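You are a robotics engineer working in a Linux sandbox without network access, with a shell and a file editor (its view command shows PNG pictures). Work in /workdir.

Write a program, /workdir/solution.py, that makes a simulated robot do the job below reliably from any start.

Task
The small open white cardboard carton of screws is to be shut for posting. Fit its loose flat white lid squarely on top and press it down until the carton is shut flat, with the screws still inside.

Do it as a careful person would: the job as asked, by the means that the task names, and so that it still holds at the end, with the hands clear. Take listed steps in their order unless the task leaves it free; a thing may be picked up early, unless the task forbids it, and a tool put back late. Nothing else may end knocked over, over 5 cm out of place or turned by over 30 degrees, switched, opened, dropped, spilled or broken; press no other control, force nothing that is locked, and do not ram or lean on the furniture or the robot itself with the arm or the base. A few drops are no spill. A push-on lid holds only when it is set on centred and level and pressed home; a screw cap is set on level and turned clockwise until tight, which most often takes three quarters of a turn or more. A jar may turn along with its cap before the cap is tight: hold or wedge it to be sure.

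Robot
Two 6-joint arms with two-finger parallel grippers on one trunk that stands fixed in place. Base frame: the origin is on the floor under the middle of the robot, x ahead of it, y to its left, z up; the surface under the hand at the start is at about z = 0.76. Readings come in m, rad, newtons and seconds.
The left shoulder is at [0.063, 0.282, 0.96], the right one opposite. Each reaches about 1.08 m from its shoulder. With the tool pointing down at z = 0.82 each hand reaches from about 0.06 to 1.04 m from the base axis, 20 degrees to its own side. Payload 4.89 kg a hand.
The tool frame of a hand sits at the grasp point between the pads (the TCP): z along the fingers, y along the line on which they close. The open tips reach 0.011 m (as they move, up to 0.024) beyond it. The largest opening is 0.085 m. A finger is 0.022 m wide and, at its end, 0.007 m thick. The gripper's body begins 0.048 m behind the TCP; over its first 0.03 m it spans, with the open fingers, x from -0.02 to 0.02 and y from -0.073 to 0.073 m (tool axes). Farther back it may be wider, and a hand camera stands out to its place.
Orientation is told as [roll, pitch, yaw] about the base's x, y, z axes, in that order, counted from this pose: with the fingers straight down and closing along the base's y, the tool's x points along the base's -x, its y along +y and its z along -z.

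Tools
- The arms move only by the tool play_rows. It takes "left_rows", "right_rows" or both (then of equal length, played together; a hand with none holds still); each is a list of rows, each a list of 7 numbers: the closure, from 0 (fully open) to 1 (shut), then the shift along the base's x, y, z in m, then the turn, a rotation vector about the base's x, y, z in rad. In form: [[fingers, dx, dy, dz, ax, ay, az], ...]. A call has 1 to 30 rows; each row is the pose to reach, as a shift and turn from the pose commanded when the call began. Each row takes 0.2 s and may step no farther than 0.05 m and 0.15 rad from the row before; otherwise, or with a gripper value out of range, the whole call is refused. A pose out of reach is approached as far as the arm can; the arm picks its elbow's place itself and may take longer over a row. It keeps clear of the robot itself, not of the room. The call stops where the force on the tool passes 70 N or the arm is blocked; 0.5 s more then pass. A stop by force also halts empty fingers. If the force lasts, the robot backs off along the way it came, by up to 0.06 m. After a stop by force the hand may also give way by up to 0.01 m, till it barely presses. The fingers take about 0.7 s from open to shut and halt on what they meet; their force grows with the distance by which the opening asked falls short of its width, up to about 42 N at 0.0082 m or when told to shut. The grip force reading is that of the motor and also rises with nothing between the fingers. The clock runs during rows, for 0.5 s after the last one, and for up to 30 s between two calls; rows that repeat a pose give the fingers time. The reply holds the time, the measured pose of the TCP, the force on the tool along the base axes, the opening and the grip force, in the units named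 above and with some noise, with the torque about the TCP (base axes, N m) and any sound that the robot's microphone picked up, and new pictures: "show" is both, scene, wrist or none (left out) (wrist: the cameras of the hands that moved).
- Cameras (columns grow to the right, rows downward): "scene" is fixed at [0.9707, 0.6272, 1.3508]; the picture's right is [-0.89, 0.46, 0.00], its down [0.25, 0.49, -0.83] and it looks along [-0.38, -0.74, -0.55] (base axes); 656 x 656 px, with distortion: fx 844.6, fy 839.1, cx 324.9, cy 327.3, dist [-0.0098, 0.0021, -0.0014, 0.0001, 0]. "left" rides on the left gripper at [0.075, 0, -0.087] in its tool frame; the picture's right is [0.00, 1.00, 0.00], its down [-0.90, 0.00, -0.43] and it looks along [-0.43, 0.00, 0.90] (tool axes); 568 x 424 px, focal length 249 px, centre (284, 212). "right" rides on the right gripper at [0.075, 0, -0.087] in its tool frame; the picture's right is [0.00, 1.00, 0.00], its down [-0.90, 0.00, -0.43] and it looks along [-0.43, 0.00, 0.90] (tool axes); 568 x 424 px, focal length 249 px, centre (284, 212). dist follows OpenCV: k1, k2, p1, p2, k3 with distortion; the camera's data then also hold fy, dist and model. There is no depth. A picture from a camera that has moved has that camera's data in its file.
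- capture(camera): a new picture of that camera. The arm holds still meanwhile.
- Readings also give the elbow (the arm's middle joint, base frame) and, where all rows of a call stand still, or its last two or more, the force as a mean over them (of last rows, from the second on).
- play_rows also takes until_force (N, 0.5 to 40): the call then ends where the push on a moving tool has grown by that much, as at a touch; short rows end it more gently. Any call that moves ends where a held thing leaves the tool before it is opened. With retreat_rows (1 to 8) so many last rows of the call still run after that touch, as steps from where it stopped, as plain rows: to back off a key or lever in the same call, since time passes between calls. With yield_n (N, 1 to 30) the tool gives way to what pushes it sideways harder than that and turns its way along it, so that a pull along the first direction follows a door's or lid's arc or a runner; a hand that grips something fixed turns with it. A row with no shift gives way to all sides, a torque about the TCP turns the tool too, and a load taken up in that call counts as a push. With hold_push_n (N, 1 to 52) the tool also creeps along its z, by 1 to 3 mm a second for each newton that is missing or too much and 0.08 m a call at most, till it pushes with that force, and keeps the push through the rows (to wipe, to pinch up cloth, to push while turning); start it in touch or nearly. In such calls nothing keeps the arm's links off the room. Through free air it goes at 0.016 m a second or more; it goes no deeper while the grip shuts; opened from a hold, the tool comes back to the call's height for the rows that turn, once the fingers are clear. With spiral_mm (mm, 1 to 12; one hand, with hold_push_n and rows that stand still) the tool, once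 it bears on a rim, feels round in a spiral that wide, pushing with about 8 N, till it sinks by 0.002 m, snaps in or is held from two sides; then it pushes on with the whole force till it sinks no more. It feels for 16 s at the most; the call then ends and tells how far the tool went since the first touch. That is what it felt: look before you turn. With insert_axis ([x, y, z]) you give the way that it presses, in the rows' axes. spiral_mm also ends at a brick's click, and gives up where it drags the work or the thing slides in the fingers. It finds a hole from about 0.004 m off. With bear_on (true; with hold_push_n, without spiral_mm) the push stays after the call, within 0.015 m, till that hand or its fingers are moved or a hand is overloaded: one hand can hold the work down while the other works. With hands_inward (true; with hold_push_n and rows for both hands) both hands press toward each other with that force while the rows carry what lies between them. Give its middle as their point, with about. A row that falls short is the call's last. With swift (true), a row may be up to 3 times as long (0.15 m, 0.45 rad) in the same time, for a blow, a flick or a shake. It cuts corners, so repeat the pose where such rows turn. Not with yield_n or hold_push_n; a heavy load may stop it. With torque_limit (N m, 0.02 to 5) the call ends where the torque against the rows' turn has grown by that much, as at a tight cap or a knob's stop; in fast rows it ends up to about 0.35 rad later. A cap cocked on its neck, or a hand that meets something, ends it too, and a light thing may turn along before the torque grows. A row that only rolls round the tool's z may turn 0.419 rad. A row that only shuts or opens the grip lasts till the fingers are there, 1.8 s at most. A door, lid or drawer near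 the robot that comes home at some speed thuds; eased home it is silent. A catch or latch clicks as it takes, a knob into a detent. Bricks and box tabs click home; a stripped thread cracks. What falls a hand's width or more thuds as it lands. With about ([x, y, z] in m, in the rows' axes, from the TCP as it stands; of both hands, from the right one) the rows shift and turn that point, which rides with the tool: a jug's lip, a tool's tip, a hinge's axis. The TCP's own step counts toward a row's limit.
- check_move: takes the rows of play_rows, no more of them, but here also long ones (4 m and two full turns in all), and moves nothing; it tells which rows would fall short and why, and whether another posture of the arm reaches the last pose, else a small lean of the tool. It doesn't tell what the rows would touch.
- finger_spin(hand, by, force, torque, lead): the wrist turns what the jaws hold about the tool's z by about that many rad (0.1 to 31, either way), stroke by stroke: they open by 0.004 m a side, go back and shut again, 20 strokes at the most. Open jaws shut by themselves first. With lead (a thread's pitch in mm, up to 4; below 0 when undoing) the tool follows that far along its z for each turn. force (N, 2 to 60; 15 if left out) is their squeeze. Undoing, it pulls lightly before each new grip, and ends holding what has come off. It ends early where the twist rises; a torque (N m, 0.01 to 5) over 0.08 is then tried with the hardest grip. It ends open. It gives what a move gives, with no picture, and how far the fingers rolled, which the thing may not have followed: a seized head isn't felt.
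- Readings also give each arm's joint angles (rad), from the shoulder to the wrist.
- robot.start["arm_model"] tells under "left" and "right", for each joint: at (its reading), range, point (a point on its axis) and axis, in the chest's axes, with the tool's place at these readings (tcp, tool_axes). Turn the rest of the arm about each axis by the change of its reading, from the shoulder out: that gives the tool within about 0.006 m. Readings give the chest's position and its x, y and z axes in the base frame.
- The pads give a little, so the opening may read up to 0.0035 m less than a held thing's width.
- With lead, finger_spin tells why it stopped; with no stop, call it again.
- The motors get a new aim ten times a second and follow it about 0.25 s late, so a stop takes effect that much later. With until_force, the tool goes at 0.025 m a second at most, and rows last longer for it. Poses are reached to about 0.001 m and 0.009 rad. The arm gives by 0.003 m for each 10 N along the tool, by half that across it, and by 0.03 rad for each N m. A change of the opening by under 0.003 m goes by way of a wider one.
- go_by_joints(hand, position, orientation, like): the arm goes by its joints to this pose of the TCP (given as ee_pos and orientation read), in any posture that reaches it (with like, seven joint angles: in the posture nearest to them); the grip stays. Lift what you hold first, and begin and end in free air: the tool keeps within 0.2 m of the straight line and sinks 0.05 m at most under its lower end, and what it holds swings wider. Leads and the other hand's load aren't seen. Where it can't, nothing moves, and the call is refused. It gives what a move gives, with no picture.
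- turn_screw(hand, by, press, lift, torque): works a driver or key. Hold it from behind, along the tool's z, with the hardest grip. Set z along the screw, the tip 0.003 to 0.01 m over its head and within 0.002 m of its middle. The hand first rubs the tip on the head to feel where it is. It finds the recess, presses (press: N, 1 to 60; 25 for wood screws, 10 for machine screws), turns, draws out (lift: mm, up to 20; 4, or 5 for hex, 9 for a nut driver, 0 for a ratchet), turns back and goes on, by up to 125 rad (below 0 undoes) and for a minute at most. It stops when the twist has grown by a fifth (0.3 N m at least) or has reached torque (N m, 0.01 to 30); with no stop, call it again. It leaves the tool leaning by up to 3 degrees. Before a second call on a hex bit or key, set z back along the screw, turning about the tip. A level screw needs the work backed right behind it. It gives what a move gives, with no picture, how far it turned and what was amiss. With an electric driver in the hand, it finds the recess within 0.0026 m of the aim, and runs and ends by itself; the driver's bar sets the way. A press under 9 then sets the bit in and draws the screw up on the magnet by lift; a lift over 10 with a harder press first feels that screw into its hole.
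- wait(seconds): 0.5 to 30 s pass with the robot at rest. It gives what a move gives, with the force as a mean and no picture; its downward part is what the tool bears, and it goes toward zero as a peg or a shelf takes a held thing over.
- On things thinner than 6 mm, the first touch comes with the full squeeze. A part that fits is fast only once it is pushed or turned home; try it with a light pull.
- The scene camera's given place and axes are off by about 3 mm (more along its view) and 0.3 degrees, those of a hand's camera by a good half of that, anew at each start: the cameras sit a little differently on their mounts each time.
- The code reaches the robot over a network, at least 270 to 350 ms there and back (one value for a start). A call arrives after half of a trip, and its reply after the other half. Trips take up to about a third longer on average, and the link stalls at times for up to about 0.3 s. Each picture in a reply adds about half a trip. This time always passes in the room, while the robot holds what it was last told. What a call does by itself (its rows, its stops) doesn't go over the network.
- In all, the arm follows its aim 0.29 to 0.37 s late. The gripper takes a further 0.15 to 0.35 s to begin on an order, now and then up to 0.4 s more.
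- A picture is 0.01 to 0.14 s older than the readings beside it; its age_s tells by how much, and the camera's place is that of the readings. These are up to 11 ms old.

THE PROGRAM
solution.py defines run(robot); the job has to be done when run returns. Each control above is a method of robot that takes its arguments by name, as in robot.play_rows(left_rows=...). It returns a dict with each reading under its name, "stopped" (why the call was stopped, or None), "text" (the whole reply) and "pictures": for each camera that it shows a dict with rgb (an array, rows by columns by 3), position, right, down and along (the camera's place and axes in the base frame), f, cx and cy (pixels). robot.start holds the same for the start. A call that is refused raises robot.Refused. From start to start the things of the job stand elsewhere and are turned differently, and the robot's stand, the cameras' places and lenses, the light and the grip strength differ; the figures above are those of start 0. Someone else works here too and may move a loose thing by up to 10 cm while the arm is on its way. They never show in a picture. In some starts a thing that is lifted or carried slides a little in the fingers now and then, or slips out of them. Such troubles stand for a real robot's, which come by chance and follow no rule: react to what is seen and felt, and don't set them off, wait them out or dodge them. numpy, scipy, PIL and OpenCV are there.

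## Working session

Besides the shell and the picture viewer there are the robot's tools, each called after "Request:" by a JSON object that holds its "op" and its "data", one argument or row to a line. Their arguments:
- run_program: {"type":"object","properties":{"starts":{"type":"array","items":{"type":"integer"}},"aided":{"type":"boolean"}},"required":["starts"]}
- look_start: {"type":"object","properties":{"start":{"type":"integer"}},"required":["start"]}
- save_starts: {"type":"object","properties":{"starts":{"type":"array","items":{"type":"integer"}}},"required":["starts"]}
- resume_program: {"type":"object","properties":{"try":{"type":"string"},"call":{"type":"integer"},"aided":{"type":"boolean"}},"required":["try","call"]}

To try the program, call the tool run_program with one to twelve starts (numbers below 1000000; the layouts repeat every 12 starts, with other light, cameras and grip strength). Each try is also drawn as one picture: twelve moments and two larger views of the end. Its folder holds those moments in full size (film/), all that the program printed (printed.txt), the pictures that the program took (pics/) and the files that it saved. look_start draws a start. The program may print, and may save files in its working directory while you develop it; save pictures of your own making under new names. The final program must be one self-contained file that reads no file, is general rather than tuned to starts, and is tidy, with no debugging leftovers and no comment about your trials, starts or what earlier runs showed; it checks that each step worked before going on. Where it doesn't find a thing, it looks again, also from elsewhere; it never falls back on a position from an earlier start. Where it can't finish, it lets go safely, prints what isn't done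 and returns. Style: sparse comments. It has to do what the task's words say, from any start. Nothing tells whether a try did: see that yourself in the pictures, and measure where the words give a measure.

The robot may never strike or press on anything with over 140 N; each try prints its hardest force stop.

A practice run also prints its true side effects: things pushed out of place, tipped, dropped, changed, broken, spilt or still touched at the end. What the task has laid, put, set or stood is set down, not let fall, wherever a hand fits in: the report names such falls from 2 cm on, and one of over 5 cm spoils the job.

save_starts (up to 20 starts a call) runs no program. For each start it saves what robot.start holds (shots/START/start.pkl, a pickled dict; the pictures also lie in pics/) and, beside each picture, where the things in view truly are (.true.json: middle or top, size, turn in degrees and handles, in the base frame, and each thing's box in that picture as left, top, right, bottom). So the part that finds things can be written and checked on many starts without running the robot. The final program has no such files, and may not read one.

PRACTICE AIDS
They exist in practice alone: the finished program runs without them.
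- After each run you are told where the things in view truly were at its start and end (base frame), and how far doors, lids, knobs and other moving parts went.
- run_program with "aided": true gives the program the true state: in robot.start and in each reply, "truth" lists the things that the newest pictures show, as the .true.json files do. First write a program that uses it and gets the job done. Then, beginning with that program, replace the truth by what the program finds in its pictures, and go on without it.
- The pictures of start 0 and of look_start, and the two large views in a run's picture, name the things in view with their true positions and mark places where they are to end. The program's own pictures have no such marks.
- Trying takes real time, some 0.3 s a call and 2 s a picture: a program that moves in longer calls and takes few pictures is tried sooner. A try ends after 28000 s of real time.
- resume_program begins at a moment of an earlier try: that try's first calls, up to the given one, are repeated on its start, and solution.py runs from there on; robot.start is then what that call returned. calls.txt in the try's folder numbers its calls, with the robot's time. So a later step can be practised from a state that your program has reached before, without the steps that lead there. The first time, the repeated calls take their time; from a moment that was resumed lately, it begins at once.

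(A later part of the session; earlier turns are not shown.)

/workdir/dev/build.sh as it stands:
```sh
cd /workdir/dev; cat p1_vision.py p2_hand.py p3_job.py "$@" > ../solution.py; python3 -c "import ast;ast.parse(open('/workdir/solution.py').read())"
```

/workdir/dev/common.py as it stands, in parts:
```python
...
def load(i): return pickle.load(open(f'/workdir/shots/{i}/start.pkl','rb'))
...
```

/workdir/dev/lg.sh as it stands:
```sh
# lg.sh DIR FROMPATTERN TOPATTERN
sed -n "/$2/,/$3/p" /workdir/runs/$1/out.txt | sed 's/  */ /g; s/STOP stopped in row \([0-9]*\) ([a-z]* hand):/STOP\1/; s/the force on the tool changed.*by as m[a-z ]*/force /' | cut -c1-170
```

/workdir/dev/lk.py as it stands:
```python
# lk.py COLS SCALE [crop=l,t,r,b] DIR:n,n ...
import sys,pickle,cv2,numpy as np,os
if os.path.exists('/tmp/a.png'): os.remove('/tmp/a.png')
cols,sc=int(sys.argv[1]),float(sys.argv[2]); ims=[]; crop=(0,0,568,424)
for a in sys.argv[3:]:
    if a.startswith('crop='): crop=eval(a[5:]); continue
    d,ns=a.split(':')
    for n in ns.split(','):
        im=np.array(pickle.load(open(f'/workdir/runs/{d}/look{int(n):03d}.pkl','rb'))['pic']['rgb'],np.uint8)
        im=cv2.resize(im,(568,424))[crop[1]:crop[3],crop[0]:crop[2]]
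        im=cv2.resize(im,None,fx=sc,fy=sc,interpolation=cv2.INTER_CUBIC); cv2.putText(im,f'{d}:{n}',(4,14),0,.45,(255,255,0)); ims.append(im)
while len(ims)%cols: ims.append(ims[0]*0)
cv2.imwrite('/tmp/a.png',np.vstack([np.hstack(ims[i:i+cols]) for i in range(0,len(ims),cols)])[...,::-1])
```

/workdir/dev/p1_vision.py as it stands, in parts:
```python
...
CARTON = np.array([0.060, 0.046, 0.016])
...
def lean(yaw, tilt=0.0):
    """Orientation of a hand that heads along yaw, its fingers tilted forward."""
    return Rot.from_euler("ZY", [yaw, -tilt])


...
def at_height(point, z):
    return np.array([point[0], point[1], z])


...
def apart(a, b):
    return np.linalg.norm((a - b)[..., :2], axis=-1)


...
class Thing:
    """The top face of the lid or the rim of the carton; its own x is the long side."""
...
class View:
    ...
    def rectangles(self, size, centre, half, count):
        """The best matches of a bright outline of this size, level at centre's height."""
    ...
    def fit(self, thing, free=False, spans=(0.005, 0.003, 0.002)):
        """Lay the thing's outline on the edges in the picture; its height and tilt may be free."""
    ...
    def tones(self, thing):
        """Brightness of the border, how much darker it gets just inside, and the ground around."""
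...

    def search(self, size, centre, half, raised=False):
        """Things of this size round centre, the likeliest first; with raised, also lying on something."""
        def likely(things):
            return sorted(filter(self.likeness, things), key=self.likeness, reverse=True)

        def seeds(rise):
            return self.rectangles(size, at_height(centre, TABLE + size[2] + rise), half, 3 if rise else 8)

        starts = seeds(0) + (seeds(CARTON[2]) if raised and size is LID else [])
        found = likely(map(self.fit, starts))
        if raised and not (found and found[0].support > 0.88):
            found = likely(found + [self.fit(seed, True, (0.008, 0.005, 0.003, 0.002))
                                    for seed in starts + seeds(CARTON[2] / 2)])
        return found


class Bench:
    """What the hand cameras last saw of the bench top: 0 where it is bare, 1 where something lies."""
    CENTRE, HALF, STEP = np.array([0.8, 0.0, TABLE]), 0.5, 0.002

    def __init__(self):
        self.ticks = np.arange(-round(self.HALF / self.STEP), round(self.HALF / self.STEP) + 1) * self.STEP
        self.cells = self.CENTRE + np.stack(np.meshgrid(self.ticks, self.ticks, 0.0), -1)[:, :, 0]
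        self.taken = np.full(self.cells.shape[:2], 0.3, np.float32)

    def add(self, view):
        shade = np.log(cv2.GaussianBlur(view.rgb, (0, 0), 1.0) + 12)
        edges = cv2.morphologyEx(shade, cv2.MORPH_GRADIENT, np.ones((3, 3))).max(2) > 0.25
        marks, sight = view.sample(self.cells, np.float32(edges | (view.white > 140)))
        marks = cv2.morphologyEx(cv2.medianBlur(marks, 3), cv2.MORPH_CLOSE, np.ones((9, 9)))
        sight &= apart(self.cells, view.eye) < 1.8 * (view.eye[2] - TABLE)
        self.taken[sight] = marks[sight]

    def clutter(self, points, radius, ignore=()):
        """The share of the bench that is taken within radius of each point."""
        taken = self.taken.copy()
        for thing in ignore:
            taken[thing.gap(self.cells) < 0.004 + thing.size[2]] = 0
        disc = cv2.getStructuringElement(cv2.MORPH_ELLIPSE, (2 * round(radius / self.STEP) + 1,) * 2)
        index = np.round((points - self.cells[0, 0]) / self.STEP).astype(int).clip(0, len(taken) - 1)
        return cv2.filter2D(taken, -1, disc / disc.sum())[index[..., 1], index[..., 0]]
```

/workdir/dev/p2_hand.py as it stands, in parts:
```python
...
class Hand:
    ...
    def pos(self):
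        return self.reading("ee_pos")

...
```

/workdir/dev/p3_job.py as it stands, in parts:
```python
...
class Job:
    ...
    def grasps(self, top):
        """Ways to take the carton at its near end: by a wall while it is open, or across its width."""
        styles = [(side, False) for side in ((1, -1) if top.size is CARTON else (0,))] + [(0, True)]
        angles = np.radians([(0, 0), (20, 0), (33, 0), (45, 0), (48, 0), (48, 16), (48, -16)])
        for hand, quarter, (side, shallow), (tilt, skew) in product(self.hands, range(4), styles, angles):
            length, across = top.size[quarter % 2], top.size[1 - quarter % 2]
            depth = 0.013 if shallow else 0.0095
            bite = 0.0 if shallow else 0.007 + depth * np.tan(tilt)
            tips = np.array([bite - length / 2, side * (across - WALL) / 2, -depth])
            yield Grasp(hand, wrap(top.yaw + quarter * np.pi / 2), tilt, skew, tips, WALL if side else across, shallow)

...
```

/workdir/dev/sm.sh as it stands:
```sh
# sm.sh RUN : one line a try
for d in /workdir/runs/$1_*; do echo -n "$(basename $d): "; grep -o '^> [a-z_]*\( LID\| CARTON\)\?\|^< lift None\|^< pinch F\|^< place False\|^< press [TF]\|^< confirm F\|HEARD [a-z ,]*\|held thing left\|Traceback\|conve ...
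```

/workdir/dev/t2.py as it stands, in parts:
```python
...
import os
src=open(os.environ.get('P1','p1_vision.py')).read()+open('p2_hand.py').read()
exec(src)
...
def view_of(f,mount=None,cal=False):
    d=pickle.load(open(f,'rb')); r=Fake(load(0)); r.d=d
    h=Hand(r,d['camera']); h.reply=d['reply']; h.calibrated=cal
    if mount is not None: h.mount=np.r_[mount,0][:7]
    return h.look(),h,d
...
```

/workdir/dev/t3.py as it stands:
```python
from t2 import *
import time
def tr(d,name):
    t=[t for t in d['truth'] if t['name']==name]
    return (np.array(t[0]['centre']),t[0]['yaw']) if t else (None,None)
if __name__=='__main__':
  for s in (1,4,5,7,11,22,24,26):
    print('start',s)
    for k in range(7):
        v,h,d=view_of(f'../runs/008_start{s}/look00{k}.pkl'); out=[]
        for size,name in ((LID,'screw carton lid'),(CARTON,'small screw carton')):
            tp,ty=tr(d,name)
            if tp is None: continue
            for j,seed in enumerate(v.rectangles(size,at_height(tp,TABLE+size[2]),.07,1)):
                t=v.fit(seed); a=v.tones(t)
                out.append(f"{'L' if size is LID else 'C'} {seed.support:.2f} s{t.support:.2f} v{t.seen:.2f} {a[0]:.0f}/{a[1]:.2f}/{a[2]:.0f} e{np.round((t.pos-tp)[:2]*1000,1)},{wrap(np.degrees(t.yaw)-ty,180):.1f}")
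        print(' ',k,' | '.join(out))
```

Request:
{"op": "run_program", "data": {
  "starts": [127,121,130],
  "aided": true
}}

```text
start 127: the program ran to its end; ended at 215 s after 112 calls; force stops 0; side effects: none; picture: runs/021_start127/film.png
truly, at the start (base frame, m): small screw carton middle [0.956, 0.036, 0.768], turned -88.0 degrees; blue power board middle [0.78, 0.27, 0.779], turned -90.0 degrees; board holder middle [0.78, 0.27, 0.77], turned -90.0 degrees; mouse main button middle [0.742, -0.299, 0.779], slid to -0.0 (shut 0.0, open 0.001); blue memory bundle middle [0.756, -0.438, 0.785], turned -114.0 degrees; computer mouse middle [0.749, -0.328, 0.774], turned -102.0 degrees; dust brush middle [0.724, 0.209, 0.765], turned 90.0 degrees; mouse wheel middle [0.754, -0.303, 0.776], turned to 0.0 degrees (shut 0.0, open 360.0); mouse menu button middle [0.767, -0.304, 0.779], slid to -0.0 (shut 0.0, open 0.001); green memory bundle middle [0.77, -0.415, 0.77], turned -126.0 degrees; clear memory tray middle [0.772, -0.417, 0.768], turned -126.0 degrees; laptop middle [0.583, -0.184, 0.78], turned -96.0 degrees; first network plug middle [0.667, -0.52, 0.765], turned -90.0 degrees; iron cord middle [0.82, 0.395, 0.771]; cable test key middle [0.812, -0.444, 0.785], slid to -0.0 (shut 0.0, open 0.002); paste spreader middle [0.86, 0.33, 0.764], turned -82.0 degrees
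truly, at the end (base frame, m): small screw carton middle [1.079, -0.047, 0.768], turned -81.0 degrees; laptop battery middle [0.525, -0.6, 0.768], turned -82.0 degrees; first network plug middle [0.667, -0.52, 0.765], turned -90.0 degrees; memory module middle [0.554, -0.191, 0.786], turned -96.0 degrees; memory module middle [0.544, -0.19, 0.782], turned -96.0 degrees; laptop middle [0.583, -0.184, 0.78], turned -96.0 degrees; second network plug middle [0.667, -0.56, 0.765], turned -90.0 degrees; blue memory bundle middle [0.756, -0.438, 0.785], turned -114.0 degrees; laptop lid middle [0.584, -0.184, 0.764], turned to -0.0 degrees (shut 0.0, open 130.0); mouse main button middle [0.742, -0.299, 0.779], slid to -0.0 (shut 0.0, open 0.001); computer mouse middle [0.749, -0.328, 0.774], turned -102.0 degrees; green memory bundle middle [0.77, -0.415, 0.77], turned -126.0 degrees; mouse wheel middle [0.754, -0.303, 0.776], turned to 0.0 degrees (shut 0.0, open 360.0); clear memory tray middle [0.772, -0.417, 0.768], turned -126.0 degrees; mouse menu button middle [0.767, -0.304, 0.779], slid to -0.0 (shut 0.0, open 0.001); blue patch lead middle [0.727, -0.577, 0.763]
truly, parts that move: mouse main button slides from 0 (shut) to 1 (open) mm: -0 at the start, -0 to -0 on the way, -0 at the end; mouse wheel turns from 0 (shut) to 360 (open) degrees: 0 at the start, 0 to 0 on the way, 0 at the end; mouse menu button slides from 0 (shut) to 1 (open) mm: -0 at the start, -0 to -0 on the way, -0 at the end; cable test key slides from 0 (shut) to 2 (open) mm: -0 at the start, -0 to -0 on the way, -0 at the end; laptop lid turns from 0 (shut) to 130 (open) degrees: -0 at the start, -0 to -0 on the way, -0 at the end; monitor panel turns from 0 (shut) to 15 (open) degrees: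 -0 at the start, -0 to -0 on the way, -0 at the end; caddy screw turns from 0 (shut) to 720 (open) degrees: 0 at the start, 0 to 0 on the way, 0 at the end; caddy screw turns from 0 (shut) to 720 (open) degrees: 0 at the start, 0 to 0 on the way, 0 at the end
The carton is not shut: the open carton was not found

start 121: the program ran to its end; ended at 402 s after 200 calls; force stops 0; side effects: none; picture: runs/021_start121/film.png
truly, at the start (base frame, m): small screw carton middle [1.038, 0.028, 0.768], turned -3.0 degrees; memory module middle [0.604, -0.191, 0.786], turned -96.0 degrees; memory module middle [0.594, -0.19, 0.782], turned -96.0 degrees; laptop middle [0.633, -0.184, 0.78], turned -96.0 degrees; blue power board middle [0.83, 0.27, 0.779], turned -90.0 degrees; dust brush middle [0.774, 0.208, 0.765], turned 90.0 degrees; board holder middle [0.83, 0.27, 0.77], turned -90.0 degrees; laptop lid middle [0.634, -0.184, 0.764], turned to -0.0 degrees (shut 0.0, open 130.0); iron cord middle [0.87, 0.395, 0.771]; laptop fan wheel middle [0.599, -0.055, 0.785], turned to 0.0 degrees (shut 0.0, open 360.0); rechargeable cell middle [0.828, 0.481, 0.767], turned -113.0 degrees; drive caddy middle [0.717, -0.094, 0.785], turned -96.0 degrees; battery lock slider middle [0.559, -0.031, 0.791], slid to 0.0 (shut 0.0, open 0.003); paste spreader middle [0.91, 0.33, 0.764], turned -82.0 degrees; rechargeable cell middle [0.816, 0.514, 0.767], turned -82.0 degrees; soldering iron middle [0.956, 0.44, 0.803], turned -90.0 degrees
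truly, at the end (base frame, m): small screw carton middle [1.083, -0.015, 0.768], turned -7.0 degrees; laptop battery middle [0.575, -0.6, 0.768], turned -82.0 degrees; memory module middle [0.604, -0.191, 0.786], turned -96.0 degrees; memory module middle [0.594, -0.19, 0.782], turned -96.0 degrees; first network plug middle [0.717, -0.52, 0.765], turned -90.0 degrees; laptop middle [0.633, -0.184, 0.78], turned -96.0 degrees; second network plug middle [0.717, -0.56, 0.765], turned -90.0 degrees; laptop lid middle [0.634, -0.184, 0.764], turned to -0.0 degrees (shut 0.0, open 130.0); blue memory bundle middle [0.806, -0.439, 0.785], turned -114.0 degrees; mouse main button middle [0.792, -0.299, 0.779], slid to -0.0 (shut 0.0, open 0.001); computer mouse middle [0.799, -0.328, 0.774], turned -102.0 degrees; green memory bundle middle [0.82, -0.415, 0.77], turned -126.0 degrees; mouse wheel middle [0.804, -0.303, 0.776], turned to 0.0 degrees (shut 0.0, open 360.0); rechargeable cell middle [0.816, 0.514, 0.767], turned -82.0 degrees; blue patch lead middle [0.776, -0.577, 0.763]; clear memory tray middle [0.822, -0.417, 0.768], turned -126.0 degrees
truly, parts that move: laptop lid turns from 0 (shut) to 130 (open) degrees: -0 at the start, -0 to -0 on the way, -0 at the end; laptop fan wheel turns from 0 (shut) to 360 (open) degrees: 0 at the start, 0 to 0 on the way, 0 at the end; battery lock slider slides from 0 (shut) to 3 (open) mm: 0 at the start, 0 to 0 on the way, 0 at the end; mouse main button slides from 0 (shut) to 1 (open) mm: -0 at the start, -0 to -0 on the way, -0 at the end; mouse wheel turns from 0 (shut) to 360 (open) degrees: 0 at the start, 0 to 0 on the way, 0 at the end; mouse menu button slides from 0 (shut) to 1 (open) mm: -0 at the start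, -0 to -0 on the way, -0 at the end; caddy screw turns from 0 (shut) to 720 (open) degrees: 0 at the start, 0 to 0 on the way, 0 at the end; caddy screw turns from 0 (shut) to 720 (open) degrees: 0 at the start, 0 to 0 on the way, 0 at the end
The carton is not shut: the open carton was not found

start 130: the program ran to its end; ended at 338 s after 146 calls; force stops 0; side effects: none; picture: runs/021_start130/film.png
truly, at the start (base frame, m): small screw carton middle [1.046, -0.029, 0.768], turned 174.0 degrees; dust brush middle [0.774, 0.208, 0.765], turned 90.0 degrees; blue power board middle [0.83, 0.27, 0.779], turned -90.0 degrees; board holder middle [0.83, 0.27, 0.77], turned -90.0 degrees; mouse main button middle [0.792, -0.299, 0.779], slid to -0.0 (shut 0.0, open 0.001); computer mouse middle [0.799, -0.328, 0.774], turned -102.0 degrees; mouse wheel middle [0.804, -0.303, 0.776], turned to 0.0 degrees (shut 0.0, open 360.0); mouse menu button middle [0.817, -0.304, 0.779], slid to -0.0 (shut 0.0, open 0.001); blue memory bundle middle [0.806, -0.439, 0.785], turned -114.0 degrees; laptop middle [0.633, -0.184, 0.78], turned -96.0 degrees; green memory bundle middle [0.82, -0.415, 0.77], turned -126.0 degrees; iron cord middle [0.87, 0.395, 0.771]; memory module middle [0.604, -0.191, 0.786], turned -96.0 degrees; clear memory tray middle [0.822, -0.417, 0.768], turned -126.0 degrees; paste spreader middle [0.91, 0.33, 0.764], turned -82.0 degrees; cross screwdriver middle [0.933, 0.26, 0.768], turned 82.0 degrees
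truly, at the end (base frame, m): small screw carton middle [1.06, 0.012, 0.768], turned 174.0 degrees; laptop battery middle [0.575, -0.6, 0.768], turned -82.0 degrees; memory module middle [0.604, -0.191, 0.786], turned -96.0 degrees; memory module middle [0.594, -0.19, 0.782], turned -96.0 degrees; first network plug middle [0.717, -0.52, 0.765], turned -90.0 degrees; laptop middle [0.633, -0.184, 0.78], turned -96.0 degrees; second network plug middle [0.717, -0.56, 0.765], turned -90.0 degrees; laptop lid middle [0.634, -0.184, 0.764], turned to -0.0 degrees (shut 0.0, open 130.0); blue memory bundle middle [0.806, -0.439, 0.785], turned -114.0 degrees; mouse main button middle [0.792, -0.299, 0.779], slid to -0.0 (shut 0.0, open 0.001); computer mouse middle [0.799, -0.328, 0.774], turned -102.0 degrees; green memory bundle middle [0.82, -0.415, 0.77], turned -126.0 degrees; mouse wheel middle [0.804, -0.303, 0.776], turned to 0.0 degrees (shut 0.0, open 360.0); blue patch lead middle [0.776, -0.577, 0.763]; clear memory tray middle [0.822, -0.417, 0.768], turned -126.0 degrees; mouse menu button middle [0.817, -0.304, 0.779], slid to -0.0 (shut 0.0, open 0.001)
truly, parts that move: mouse main button slides from 0 (shut) to 1 (open) mm: -0 at the start, -0 to -0 on the way, -0 at the end; mouse wheel turns from 0 (shut) to 360 (open) degrees: 0 at the start, 0 to 0 on the way, 0 at the end; mouse menu button slides from 0 (shut) to 1 (open) mm: -0 at the start, -0 to -0 on the way, -0 at the end; cable test key slides from 0 (shut) to 2 (open) mm: -0 at the start, -0 to -0 on the way, -0 at the end; laptop lid turns from 0 (shut) to 130 (open) degrees: -0 at the start, -0 to -0 on the way, -0 at the end; caddy screw turns from 0 (shut) to 720 (open) degrees: 0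 at the start, 0 to 0 on the way, 0 at the end; caddy screw turns from 0 (shut) to 720 (open) degrees: 0 at the start, 0 to 0 on the way, 0 at the end; caddy screw turns from 0 (shut) to 720 (open) degrees: 0 at the start, 0 to 0 on the way, 0 at the end
```

```bash
cd /workdir/dev; bash sm.sh 021; bash lg.sh 021_start127 "> scenario" "zzzz" | cut -c1-135| head -50
```

```text
021_start121: l l c ? shift scenario l c ? fetch shift l c ? fetch shift l c ? fetch shift l c ? fetch shift l c ? NO ? fetch shift l c ? fetch shift l c ? NO 
021_start127: l l c ? shift scenario l c ? fetch shift l c ? fetch shift l c 
021_start130: l l c ? NO ? shift scenario l c ? fetch shift l c pinch lift place held thing left convey False place False lay_aside l c pinch lift place l press HEARD snap press T l put_back shift l ? 
> scenario
> find LID <L 0.7903,-0.0802 r0.0 y90.1 t0.0 s1.00 v1.00>
 28 t60 r [ 0.7903 -0.0791 0.8806] [0.2 0. 0.1] w 0.0853 g 0.0 F (1.3 0.7 0.7) 
 29 look right C[1.032, -0.03, 0.768]y-88.0 L[0.79, -0.08, 0.761]y-90.0
 = search (<L 0.7901,-0.0804 r0.0 y90.1 t0.0 s1.00 v1.00> <L 0.6842,-0.0471 r16.0 y84.3 t0.0 s0.72 v0.72>)
< find <L 0.7901,-0.0804 r0.0 y90.1 t0.0 s1.00 v1.00>
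> find CARTON <C 1.0297,-0.0303 r0.0 y91.7 t0.0 s1.00 v1.00>
 30 t63 r [ 0.8616 -0.0297 0.8802] [ -0.1 -30.1 0.2] w 0.0853 g 0.1 F (0.4 -0.4 0.4) 
 31 look right C[1.032, -0.03, 0.768]y-88.0 L[0.79, -0.08, 0.761]y-90.0
 = search (<C 1.0301,-0.0305 r0.0 y91.4 t0.0 s0.88 v1.00> <C 1.0260,-0.0305 r2.3 y91.6 t2.1 s0.88 v1.00> <C 1.0260,-0.0305 r2.3 y91.6 t
> confirm <C 1.0301,-0.0305 r0.0 y91.4 t0.0 s0.88 v1.00>
 32 t65 r [ 0.8621 -0.0806 0.881 ] [ -0.1 -30.2 0.2] w 0.0853 g 0.0 F (-0.2 0.3 0.4) 
 33 look right C[1.032, -0.03, 0.768]y-88.0 L[0.79, -0.08, 0.761]y-90.0
< confirm True
< find <C 1.0301,-0.0305 r0.0 y91.4 t0.0 s0.88 v1.00>
> fetch
> shift <C 1.0301,-0.0305 r0.0 y91.4 t0.0 s0.88 v1.00> G(right h1 t48 k0 [-0.005 0.029 -0.01 ] w0.002 False) [0.8 0.02 0.776] -0.0251
 34 t68 r [ 0.87 -0.0037 0.8788] [ 0. -47.9 1.3] w 0.0179 g 0.1 F (0.9 -0.4 0.5) 
 35 t71 r [ 0.9143 -0.0044 0.8798] [ 0. -47.9 1.3] w 0.0179 g 0.0 F (0.9 0.0 0.9) 
 36 t75 r [ 0.9748 -0.0027 0.8263] [ 0. -47.9 1.3] w 0.0179 g 0.1 F (-0.1 -0.2 0.1) STOP10 force 
< shift <C 1.0301,-0.0305 r0.0 y91.4 t0.0 s0.88 v1.00>
< fetch None
> find LID <L 0.7901,-0.0804 r0.0 y90.1 t0.0 s1.00 v1.00>
 37 t78 r [ 0.8699 -0.0042 0.8801] [ 0. -47.9 1.3] w 0.0179 g 0.2 F (-0.3 0.2 0.0) 
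 38 t80 r [ 0.7886 -0.0797 0.8797] [-0.1 -0.2 0. ] w 0.0847 g 0.0 F (0.1 -0.8 -0.5) 
 39 look right C[1.032, -0.03, 0.768]y-88.0 L[0.79, -0.08, 0.761]y-90.0
 = search (<L 0.7903,-0.0802 r0.0 y90.1 t0.0 s1.00 v1.00>)
< find <L 0.7903,-0.0802 r0.0 y90.1 t0.0 s1.00 v1.00>
> find CARTON <C 1.0301,-0.0305 r0.0 y91.4 t0.0 s0.88 v1.00>
 40 t83 r [ 0.8612 -0.0301 0.8796] [ 0. -30.4 0. ] w 0.0847 g 0.1 F (-0.7 -0.4 -1.1) 
 41 look right C[1.032, -0.03, 0.768]y-88.0 L[0.79, -0.08, 0.761]y-90.0
 = search (<C 1.0304,-0.0304 r0.0 y91.6 t0.0 s1.00 v1.00> <C 0.9890,0.1113 r0.0 y174.2 t0.0 s0.78 v1.00>)
> confirm <C 1.0304,-0.0304 r0.0 y91.6 t0.0 s1.00 v1.00>
 42 t85 r [ 0.8619 -0.0798 0.8804] [ 0.1 -30.4 0. ] w 0.0847 g 0.1 F (0.0 0.9 -0.9) 
 43 look right C[1.032, -0.03, 0.768]y-88.0 L[0.79, -0.08, 0.761]y-90.0
< confirm True
< find <C 1.0304,-0.0304 r0.0 y91.6 t0.0 s1.00 v1.00>
> fetch
> shift <C 1.0304,-0.0304 r0.0 y91.6 t0.0 s1.00 v1.00> G(right h2 t45 k0 [-0.023 0. -0.013] w0.06 True) [ 1.0054 -0.0304 0.776 ] 0.0
 44 t88 r [ 0.8694 -0.033 0.8801] [ -0.1 -45.2 1.8] w 0.0761 g 0.0 F (0.0 0.1 0.6) 
 45 t90 r [ 0.905 -0.0337 0.8797] [ -0.1 -45.2 1.8] w 0.0761 g 0.0 F (-0.5 1.1 -0.5) 
 46 t96 r [ 0.9826 -0.0322 0.8021] [ -0.1 -45.2 1.7] w 0.0761 g 0.0 F (-0.1 -0.1 -0.4) 
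 47 t98 r [ 1.0012 -0.0314 0.7842] [ -0.1 -45.2 1.7] w 0.0761 g 0.0 F (0.1 0.0 0.2) 
 48 t100 r [ 1.0013 -0.0314 0.7843] [ -0.1 -45.2 1.7] w 0.0558 g 0.2 F (0.4 -0.3 -0.2) 
 49 t102 r [ 1.0013 -0.0313 0.7843] [ -0.1 -45.2 1.7] w 0.0701 g 0.1 F (0.1 -0.1 0.5) 
< shift <C 1.0298,-0.0304 r0.0 y91.6 t0.0 s1.00 v1.00>
< fetch None
> find LID <L 0.7903,-0.0802 r0.0 y90.1 t0.0 s1.00 v1.00>
 50 t105 r [ 0.869 -0.0338 0.8805] [ -0.1 -45.3 1.7] w 0.0701 g 0.0 F (-0.4 0.0 -0.5) 
 51 t108 r [ 0.7894 -0.0803 0.88 ] [ 0.1 -0.2 0.2] w 0.0846 g 0.0 F (-0.1 -0.5 0.0) 
```

```bash
cd /workdir/dev; bash lg.sh 021_start121 "> scenario" "zzzz" | grep "shift\|STOP\|< find <C\|find CARTON" | cut -c1-150 | head -50; grep -o "C\[[^L]*" ../runs/021_start121/out.txt | sed 's/ *$//' | uniq | tr '\n' ' '
```

```text
> find CARTON <C 1.0623,-0.0206 r0.0 y177.3 t0.0 s1.00 v1.00>
< find <C 1.0786,-0.0231 r0.0 y-3.6 t0.0 s1.00 v1.00>
> shift <C 1.0786,-0.0231 r0.0 y-3.6 t0.0 s1.00 v1.00> G(right h-4 t48 k16 [-0.012 -0.022 -0.01 ] w0.002 False) [0.8 0.07 0.776] 0.0626
 40 t82 r [ 1.0176 -0.0543 0.8258] [ -0.4 -48.1 12.7] w 0.0236 g 0.1 F (0.0 0.4 -0.1) STOP10 force 
< shift <C 1.0786,-0.0231 r0.0 y-3.6 t0.0 s1.00 v1.00>
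> find CARTON <C 1.0786,-0.0231 r0.0 y-3.6 t0.0 s1.00 v1.00>
< find <C 1.0794,-0.0229 r0.0 y-3.3 t0.0 s0.98 v1.00>
> shift <C 1.0794,-0.0229 r0.0 y-3.3 t0.0 s0.98 v1.00> G(right h-3 t48 k16 [-0.03 0. -0.013] w0.046 True) [ 1.0544 -0.0229 0.776 ] 0.0
< shift <C 1.0767,-0.0150 r0.0 y-3.3 t0.0 s0.98 v1.00>
> find CARTON <C 1.0767,-0.0150 r0.0 y-3.3 t0.0 s0.98 v1.00>
< find <C 1.0720,-0.0181 r3.0 y174.6 t3.0 s0.89 v1.00>
> shift <C 1.0720,-0.0181 r3.0 y174.6 t3.0 s0.89 v1.00> G(right h-5 t48 k16 [-0.03 0. -0.013] w0.046 True) [ 1.047 -0.0181 0.779 ] 0.0
< shift <C 1.0700,-0.0094 r3.0 y174.6 t3.0 s0.89 v1.00>
> find CARTON <C 1.0700,-0.0094 r3.0 y174.6 t3.0 s0.89 v1.00>
< find <C 1.0671,-0.0156 r5.0 y172.3 t2.1 s0.92 v1.00>
> shift <C 1.0671,-0.0156 r5.0 y172.3 t2.1 s0.92 v1.00> G(left h-8 t48 k0 [-0.03 0. -0.013] w0.046 True) [ 1.0421 -0.0156 0.781 ] 0.0
< shift <C 1.0674,-0.0122 r5.0 y172.3 t2.1 s0.92 v1.00>
> find CARTON <C 1.0674,-0.0122 r5.0 y172.3 t2.1 s0.92 v1.00>
< find <C 1.0695,-0.0156 r4.5 y171.6 t2.3 s0.92 v1.00>
> shift <C 1.0695,-0.0156 r4.5 y171.6 t2.3 s0.92 v1.00> G(right h-8 t48 k16 [-0.03 0. -0.013] w0.046 True) [ 1.0445 -0.0156 0.7805] 0.0
< shift <C 1.0677,-0.0066 r4.5 y171.6 t2.3 s0.92 v1.00>
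> find CARTON <C 1.0677,-0.0066 r4.5 y171.6 t2.3 s0.92 v1.00>
< find <C 1.0705,-0.0150 r4.0 y171.7 t2.4 s0.92 v1.00>
> shift <C 1.0705,-0.0150 r4.0 y171.7 t2.4 s0.92 v1.00> G(right h-8 t48 k16 [-0.03 0. -0.013] w0.046 True) [ 1.0455 -0.015 0.78 ] 0.0
< shift <C 1.0687,-0.0066 r4.0 y171.7 t2.4 s0.92 v1.00>
> find CARTON <C 1.0687,-0.0066 r4.0 y171.7 t2.4 s0.92 v1.00>
C[1.038, 0.028, 0.768]y-3.0 C[1.081, -0.023, 0.768]y-3.0 C[1.082, -0.018, 0.768]y-5.0 C[1.083, -0.015, 0.768]y-7.0 
```

```bash
cd /workdir/dev; bash lg.sh 021_start121 "> shift <C 1.0794" "< fetch" | cut -c1-150 | head -12;  bash lg.sh 021_start130 "> scenario" "zzz" | grep "shift\|STOP\|look" | cut -c1-150 | head -8
```

```text
> shift <C 1.0794,-0.0229 r0.0 y-3.3 t0.0 s0.98 v1.00> G(right h-3 t48 k16 [-0.03 0. -0.013] w0.046 True) [ 1.0544 -0.0229 0.776 ] 0.0
 48 t96 r [ 0.8675 -0.0468 0.8812] [ 0.6 -47.9 12. ] w 0.0673 g 0.0 F (-0.3 0.5 -0.2) 
 49 t99 r [ 0.937 -0.0458 0.8808] [ 0.6 -47.8 12. ] w 0.0673 g 0.0 F (0.8 0.2 -0.4) 
 50 t105 r [ 1.0207 -0.0278 0.8049] [ 0.6 -47.9 12. ] w 0.0673 g 0.1 F (0.4 -0.9 0.2) 
 51 t108 r [ 1.039 -0.0229 0.7871] [ 0.6 -47.8 12. ] w 0.0673 g 0.1 F (0.0 0.5 0.0) 
 52 t109 r [ 1.039 -0.023 0.7869] [ 0.6 -47.9 12. ] w 0.0422 g 0.0 F (-0.2 0.4 0.8) 
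 53 t111 r [ 1.039 -0.023 0.7869] [ 0.6 -47.9 12. ] w 0.0565 g 0.0 F (0.9 -0.3 0.3) 
< shift <C 1.0767,-0.0150 r0.0 y-3.3 t0.0 s0.98 v1.00>
< fetch None
 43 look right C[1.071, 0.01, 0.768]y174.0 L[0.84, -0.08, 0.761]y-90.0
 45 look right C[1.071, 0.01, 0.768]y174.0 L[0.84, -0.08, 0.761]y-90.0
 47 look right C[1.071, 0.01, 0.768]y174.0 L[0.84, -0.08, 0.761]y-90.0
> shift <C 1.0675,0.0111 r0.0 y174.4 t0.0 s0.94 v1.00> G(left h-6 t48 k0 [-0.012 0.022 -0.01 ] w0.002 False) [0.79 0.08 0.776] 0.0972
 58 t138 l [0.7673 0.1001 0.7904] [ -0.1 -48.1 -0.1] w 0.002 g 30.8 F (-0.1 0.4 1.3) STOP4 force 
< shift <C 0.7899,0.0780 r0.0 y174.4 t0.0 s0.94 v1.00>
 63 look right C[0.794, 0.078, 0.768]y180.0 L[0.84, -0.08, 0.761]y-90.0
 65 look right C[0.794, 0.078, 0.768]y180.0 L[0.84, -0.08, 0.761]y-90.0
```

```bash
cd /workdir/dev; python3 - <<'EOF'
s=open('p3_job.py').read()
def rep(a,b):
    global s
    assert s.count(a)==1,(a,s.count(a))
    s=s.replace(a,b)
rep("bite = 0.0 if shallow else","bite = 0.003 + 0.02 * abs(skew) if shallow else")
open('p3_job.py','w').write(s)
s=open('p1_vision.py').read()
print(s[s.index("    def search"):s.index("class Bench")])
EOF
cat > t25.py <<'EOF'
from t3 import *
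for run in ('021_start121','021_start127'):
  for f in sorted(glob.glob(f'../runs/{run}/look*.pkl')):
    d=pickle.load(open(f,'rb'))
    if d['camera']!='right' or d.get('mount') is None: continue
    tp,ty=tr(d,'small screw carton')
    if tp is None or tp[0]<1.05: continue
    v,h,d=view_of(f,d['mount'],True)
    if h.pos[2]<.87 or h.pos[0]<.78: continue
    seeds=v.rectangles(CARTON,at_height(tp,.776),.15,8)
    k=[j for j,s in enumerate(seeds) if apart(s.pos,tp)<.012]
    t0=v.fit(Thing(CARTON,at_height(tp,.776),lean(np.radians(ty))))
    if t0.seen<.9: continue
    t=v.fit(seeds[k[0]]) if k else t0
    print(run[4:],d['call'],'seed',k,'s %.2f/%.2f'%(t.support,t0.support),np.round((t.pos-tp)[:2]*1000,1),np.round(v.tones(t),2))
EOF
python3 t25.py; python3 lk.py 3 5 crop=230,190,340,280 021_start121:35,57,72,87 021_start127:54,56 
```

```text
    def search(self, size, centre, half, raised=False):
        """Things of this size round centre, the likeliest first; with raised, also lying on something."""
        def likely(things):
            return sorted(filter(self.likeness, things), key=self.likeness, reverse=True)

        def seeds(rise):
            return self.rectangles(size, at_height(centre, TABLE + size[2] + rise), half, 3 if rise else 8)

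        starts = seeds(0) + (seeds(CARTON[2]) if raised and size is LID else [])
        found = likely(map(self.fit, starts))
        if raised and not (found and found[0].support > 0.88):
            found = likely(found + [self.fit(seed, True, (0.008, 0.005, 0.003, 0.002))
                                    for seed in starts + seeds(CARTON[2] / 2)])
        return found



start121 35 seed [6] s 1.00/1.00 [-2.4 -0.1] [76.62  0.64 42.89]
start121 37 seed [1] s 0.92/0.94 [-2.2 -0.6] [73.18  0.53 29.04]
start121 45 seed [1] s 0.98/0.98 [-1.6  0.1] [96.26  0.54 40.04]
start121 47 seed [3] s 0.95/0.95 [-2.7 -0.7] [85.48  0.56 36.06]
start121 58 seed [3] s 0.77/0.77 [-4.9  0.1] [89.89  0.58 43.32]
start121 60 seed [6] s 0.75/0.73 [-4.4 -0.5] [70.87  0.55 30.24]
start121 71 seed [6] s 0.81/0.81 [-3.1 -0.3] [82.73  0.59 38.85]
start121 83 seed [2] s 0.95/0.95 [-1.2 -0.4] [102.08   0.65  43.02]
start121 85 seed [5] s 0.84/0.84 [-2.5 -0.7] [86.05  0.47 40.01]
start121 87 seed [6] s 0.80/0.80 [-2.1 -0.5] [70.65  0.61 30.75]
start121 100 seed [6] s 0.78/0.78 [-3.  -0.1] [82.64  0.56 41.98]
start121 102 seed [6] s 0.81/0.81 [-2.3 -0.7] [71.95  0.55 32.48]
start121 104 seed [5] s 0.83/0.83 [-1.8 -0.9] [79.11  0.49 36.74]
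start121 106 seed [] s 0.81/0.81 [-3.1 -0.7] [65.66  0.62 32.56]
start121 117 seed [5] s 0.78/0.78 [-2.7 -0.3] [86.48  0.54 40.46]
start121 119 seed [7] s 0.84/0.84 [-2.9 -0.7] [74.59  0.64 35.15]
start121 130 seed [6] s 0.80/0.78 [-2.6 -0.3] [77.02  0.54 37.74]
start121 142 seed [2] s 0.95/0.95 [-1.5 -0.7] [76.59  0.6  34.34]
start121 144 seed [7] s 0.84/0.86 [-2.3 -1.1] [84.34  0.55 39.84]
start121 146 seed [7] s 0.72/0.73 [-1.  -1.1] [64.86  0.54 32.41]
start121 148 seed [] s 0.81/0.81 [-2.1 -0.3] [83.65  0.63 42.43]
start121 152 seed [] s 0.75/0.75 [-3.4 -0.5] [77.1   0.6  38.69]
start127 54 seed [3] s 0.55/0.55 [-1.  -0.5] [85.46  0.85 19.61]
start127 62 seed [] s 0.31/0.31 [-2.3 -0.6] [16.66  0.9  17.28]Traceback (most recent call last):
  File "/workdir/dev/lk.py", line 9, in <module>
    im=np.array(pickle.load(open(f'/workdir/runs/{d}/look{int(n):03d}.pkl','rb'))['pic']['rgb'],np.uint8)
                            ~~~~^^^^^^^^^^^^^^^^^^^^^^^^^^^^^^^^^^^^^^^^^^^^^^^^
FileNotFoundError: [Errno 2] No such file or directory: '/workdir/runs/021_start121/look057.pkl'
```

```bash
cd /workdir/dev; bash build.sh dbg.py
```

```text
(no output)
```

Request:
{"op": "run_program", "data": {
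  "starts": [240,241,242,243,244,245,246,247,248,249,250,251],
  "aided": true
}}

```text
start 240: the program ran to its end; ended at 201 s after 90 calls; force stops 0; side effects: none; picture: runs/022_start240/film.png
truly, at the start (base frame, m): small screw carton middle [0.877, 0.076, 0.768], turned -89.0 degrees; dust brush middle [0.774, 0.158, 0.765], turned 90.0 degrees; memory module middle [0.604, -0.241, 0.786], turned -96.0 degrees; memory module middle [0.594, -0.24, 0.782], turned -96.0 degrees; blue power board middle [0.83, 0.22, 0.779], turned -90.0 degrees; board holder middle [0.83, 0.22, 0.77], turned -90.0 degrees; laptop middle [0.633, -0.234, 0.78], turned -96.0 degrees; battery lock slider middle [0.559, -0.081, 0.791], slid to 0.0 (shut 0.0, open 0.003); laptop fan wheel middle [0.599, -0.105, 0.785], turned to 0.0 degrees (shut 0.0, open 360.0); laptop lid middle [0.634, -0.234, 0.764], turned to -0.0 degrees (shut 0.0, open 130.0); iron cord middle [0.87, 0.345, 0.771]; rechargeable cell middle [0.828, 0.431, 0.767], turned -113.0 degrees; drive caddy middle [0.717, -0.144, 0.785], turned -96.0 degrees; rechargeable cell middle [0.816, 0.464, 0.767], turned -82.0 degrees; solder reel middle [0.7, 0.563, 0.793], turned -90.0 degrees; paste spreader middle [0.91, 0.28, 0.764], turned -82.0 degrees
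truly, at the end (base frame, m): small screw carton middle [0.932, 0.033, 0.768], turned -83.0 degrees; memory module middle [0.604, -0.241, 0.786], turned -96.0 degrees; memory module middle [0.594, -0.24, 0.782], turned -96.0 degrees; laptop middle [0.633, -0.234, 0.78], turned -96.0 degrees; solder reel middle [0.7, 0.563, 0.793], turned -90.0 degrees; laptop lid middle [0.634, -0.234, 0.764], turned to -0.0 degrees (shut 0.0, open 130.0); laptop battery middle [0.575, -0.65, 0.768], turned -82.0 degrees; first network plug middle [0.717, -0.57, 0.765], turned -90.0 degrees; pad enter key middle [0.582, 0.7, 0.777], slid to -0.0 (shut 0.0, open 0.003); mouse main button middle [0.792, -0.349, 0.779], slid to -0.0 (shut 0.0, open 0.001); pad plus key middle [0.62, 0.7, 0.778], slid to -0.0 (shut 0.0, open 0.003); pad full stop key middle [0.573, 0.719, 0.776], slid to -0.0 (shut 0.0, open 0.003); blue memory bundle middle [0.806, -0.489, 0.785], turned -114.0 degrees; computer mouse middle [0.799, -0.378, 0.774], turned -102.0 degrees; pad three key middle [0.592, 0.719, 0.777], slid to -0.0 (shut 0.0, open 0.003); pad minus key middle [0.649, 0.7, 0.778], slid to -0.0 (shut 0.0, open 0.003)
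truly, parts that move: battery lock slider slides from 0 (shut) to 3 (open) mm: 0 at the start, 0 to 0 on the way, 0 at the end; laptop fan wheel turns from 0 (shut) to 360 (open) degrees: 0 at the start, 0 to 0 on the way, 0 at the end; laptop lid turns from 0 (shut) to 130 (open) degrees: -0 at the start, -0 to -0 on the way, -0 at the end; pad enter key slides from 0 (shut) to 3 (open) mm: -0 at the start, -0 to -0 on the way, -0 at the end; pad plus key slides from 0 (shut) to 3 (open) mm: -0 at the start, -0 to -0 on the way, -0 at the end; mouse main button slides from 0 (shut) to 1 (open) mm: -0 at the start, -0 to -0 on the way, -0 at the end; pad full stop key slides from 0 (shut) to 3 (open) mm: -0 at the start, -0 to -0 on the way, -0 at the end; pad three key slides from 0 (shut) to 3 (open) mm: -0 at the start, -0 to -0 on the way, -0 at the end

start 241: the program ran to its end; ended at 228 s after 98 calls; force stops 0; side effects: none; picture: runs/022_start241/film.png
truly, at the start (base frame, m): small screw carton middle [1.038, 0.028, 0.768], turned -3.0 degrees; memory module middle [0.604, -0.191, 0.786], turned -96.0 degrees; memory module middle [0.594, -0.19, 0.782], turned -96.0 degrees; laptop middle [0.633, -0.184, 0.78], turned -96.0 degrees; laptop lid middle [0.634, -0.184, 0.764], turned to -0.0 degrees (shut 0.0, open 130.0); laptop fan wheel middle [0.599, -0.055, 0.785], turned to 0.0 degrees (shut 0.0, open 360.0); battery lock slider middle [0.559, -0.031, 0.791], slid to 0.0 (shut 0.0, open 0.003); dust brush middle [0.774, 0.208, 0.765], turned 90.0 degrees; drive caddy middle [0.717, -0.094, 0.785], turned -96.0 degrees; blue power board middle [0.83, 0.27, 0.779], turned -90.0 degrees; board holder middle [0.83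, 0.27, 0.77], turned -90.0 degrees; mouse main button middle [0.792, -0.299, 0.779], slid to -0.0 (shut 0.0, open 0.001); mouse wheel middle [0.804, -0.303, 0.776], turned to 0.0 degrees (shut 0.0, open 360.0); card reader middle [0.776, 0.01, 0.764], turned 77.0 degrees; computer mouse middle [0.799, -0.328, 0.774], turned -102.0 degrees; mouse menu button middle [0.817, -0.304, 0.779], slid to -0.0 (shut 0.0, open 0.001)
truly, at the end (base frame, m): small screw carton middle [1.036, 0.028, 0.768], turned -3.0 degrees; laptop battery middle [0.575, -0.6, 0.768], turned -82.0 degrees; memory module middle [0.604, -0.191, 0.786], turned -96.0 degrees; memory module middle [0.594, -0.19, 0.782], turned -96.0 degrees; first network plug middle [0.717, -0.52, 0.765], turned -90.0 degrees; laptop middle [0.633, -0.184, 0.78], turned -96.0 degrees; solder reel middle [0.7, 0.613, 0.793], turned -90.0 degrees; second network plug middle [0.717, -0.56, 0.765], turned -90.0 degrees; laptop lid middle [0.634, -0.184, 0.764], turned to -0.0 degrees (shut 0.0, open 130.0); blue memory bundle middle [0.806, -0.439, 0.785], turned -114.0 degrees; mouse main button middle [0.792, -0.299, 0.779], slid to -0.0 (shut 0.0, open 0.001); computer mouse middle [0.799, -0.328, 0.774], turned -102.0 degrees; green memory bundle middle [0.82, -0.415, 0.77], turned -126.0 degrees; mouse wheel middle [0.804, -0.303, 0.776], turned to 0.0 degrees (shut 0.0, open 360.0); blue patch lead middle [0.776, -0.577, 0.763]; clear memory tray middle [0.822, -0.417, 0.768], turned -126.0 degrees
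truly, parts that move: laptop lid turns from 0 (shut) to 130 (open) degrees: -0 at the start, -0 to -0 on the way, -0 at the end; laptop fan wheel turns from 0 (shut) to 360 (open) degrees: 0 at the start, 0 to 0 on the way, 0 at the end; battery lock slider slides from 0 (shut) to 3 (open) mm: 0 at the start, 0 to 0 on the way, 0 at the end; mouse main button slides from 0 (shut) to 1 (open) mm: -0 at the start, -0 to -0 on the way, -0 at the end; mouse wheel turns from 0 (shut) to 360 (open) degrees: 0 at the start, 0 to 0 on the way, 0 at the end; mouse menu button slides from 0 (shut) to 1 (open) mm: -0 at the start, -0 to -0 on the way, -0 at the end; monitor panel turns from 0 (shut) to 15 (open) degrees: -0 at the start, -0 to -0 on the way, -0 at the end; caddy screw turns from 0 (shut) to 720 (open) degrees: 0 at the start, 0 to 0 on the way, 0 at the end

start 242: the program ran to its end; ended at 169 s after 81 calls; force stops 0; side effects: none; picture: runs/022_start242/film.png
truly, at the start (base frame, m): small screw carton middle [0.7, 0.095, 0.768], turned -10.0 degrees; memory module middle [0.554, -0.191, 0.786], turned -96.0 degrees; laptop middle [0.583, -0.184, 0.78], turned -96.0 degrees; memory module middle [0.544, -0.19, 0.782], turned -96.0 degrees; laptop lid middle [0.584, -0.184, 0.764], turned to -0.0 degrees (shut 0.0, open 130.0); drive caddy middle [0.667, -0.094, 0.785], turned -96.0 degrees; blue power board middle [0.78, 0.27, 0.779], turned -90.0 degrees; board holder middle [0.78, 0.27, 0.77], turned -90.0 degrees; dust brush middle [0.724, 0.209, 0.765], turned 90.0 degrees; laptop fan wheel middle [0.549, -0.054, 0.785], turned to 0.0 degrees (shut 0.0, open 360.0); mouse main button middle [0.742, -0.299, 0.779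], slid to -0.0 (shut 0.0, open 0.001); mouse wheel middle [0.754, -0.303, 0.776], turned to 0.0 degrees (shut 0.0, open 360.0); battery lock slider middle [0.509, -0.031, 0.791], slid to 0.0 (shut 0.0, open 0.003); mouse menu button middle [0.767, -0.304, 0.779], slid to -0.0 (shut 0.0, open 0.001); computer mouse middle [0.749, -0.328, 0.774], turned -102.0 degrees; iron cord middle [0.82, 0.395, 0.771]
truly, at the end (base frame, m): small screw carton middle [0.699, 0.097, 0.768], turned -10.0 degrees; laptop battery middle [0.525, -0.6, 0.768], turned -82.0 degrees; first network plug middle [0.667, -0.52, 0.765], turned -90.0 degrees; solder reel middle [0.65, 0.614, 0.793], turned -90.0 degrees; memory module middle [0.554, -0.191, 0.786], turned -96.0 degrees; memory module middle [0.544, -0.19, 0.782], turned -96.0 degrees; second network plug middle [0.667, -0.56, 0.765], turned -90.0 degrees; laptop middle [0.583, -0.184, 0.78], turned -96.0 degrees; blue memory bundle middle [0.756, -0.438, 0.785], turned -114.0 degrees; laptop lid middle [0.584, -0.184, 0.764], turned to -0.0 degrees (shut 0.0, open 130.0); mouse main button middle [0.742, -0.299, 0.779], slid to -0.0 (shut 0.0, open 0.001); computer mouse middle [0.749, -0.328, 0.774], turned -102.0 degrees; green memory bundle middle [0.77, -0.415, 0.77], turned -126.0 degrees; mouse wheel middle [0.754, -0.303, 0.776], turned to 0.0 degrees (shut 0.0, open 360.0); clear memory tray middle [0.772, -0.417, 0.768], turned -126.0 degrees; blue patch lead middle [0.727, -0.577, 0.763]
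truly, parts that move: laptop lid turns from 0 (shut) to 130 (open) degrees: -0 at the start, -0 to -0 on the way, -0 at the end; laptop fan wheel turns from 0 (shut) to 360 (open) degrees: 0 at the start, 0 to 0 on the way, 0 at the end; mouse main button slides from 0 (shut) to 1 (open) mm: -0 at the start, -0 to -0 on the way, -0 at the end; mouse wheel turns from 0 (shut) to 360 (open) degrees: 0 at the start, 0 to 0 on the way, 0 at the end; battery lock slider slides from 0 (shut) to 3 (open) mm: 0 at the start, 0 to 0 on the way, 0 at the end; mouse menu button slides from 0 (shut) to 1 (open) mm: -0 at the start, -0 to -0 on the way, -0 at the end; caddy screw turns from 0 (shut) to 720 (open) degrees: 0 at the start, 0 to 0 on the way, 0 at the end; caddy screw turns from 0 (shut) to 720 (open) degrees: 0 at the start, 0 to 0 on the way, 0 at the end

start 243: the program ran to its end; ended at 157 s after 83 calls; force stops 0; side effects: none; picture: runs/022_start243/film.png
truly, at the start (base frame, m): small screw carton middle [0.782, 0.068, 0.768], turned -172.0 degrees; dust brush middle [0.724, 0.208, 0.765], turned 90.0 degrees; blue power board middle [0.78, 0.27, 0.779], turned -90.0 degrees; board holder middle [0.78, 0.27, 0.77], turned -90.0 degrees; memory module middle [0.554, -0.191, 0.786], turned -96.0 degrees; memory module middle [0.544, -0.19, 0.782], turned -96.0 degrees; laptop middle [0.583, -0.184, 0.78], turned -96.0 degrees; laptop lid middle [0.584, -0.184, 0.764], turned to -0.0 degrees (shut 0.0, open 130.0); cross screwdriver middle [0.883, 0.26, 0.768], turned 82.0 degrees; iron cord middle [0.82, 0.395, 0.771]; paste spreader middle [0.86, 0.33, 0.764], turned -82.0 degrees; laptop fan wheel middle [0.549, -0.055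, 0.785], turned to 0.0 degrees (shut 0.0, open 360.0); drive caddy middle [0.667, -0.094, 0.785], turned -96.0 degrees; card reader middle [0.726, 0.01, 0.764], turned 77.0 degrees; battery lock slider middle [0.509, -0.031, 0.791], slid to 0.0 (shut 0.0, open 0.003); mouse main button middle [0.742, -0.299, 0.779], slid to -0.0 (shut 0.0, open 0.001)
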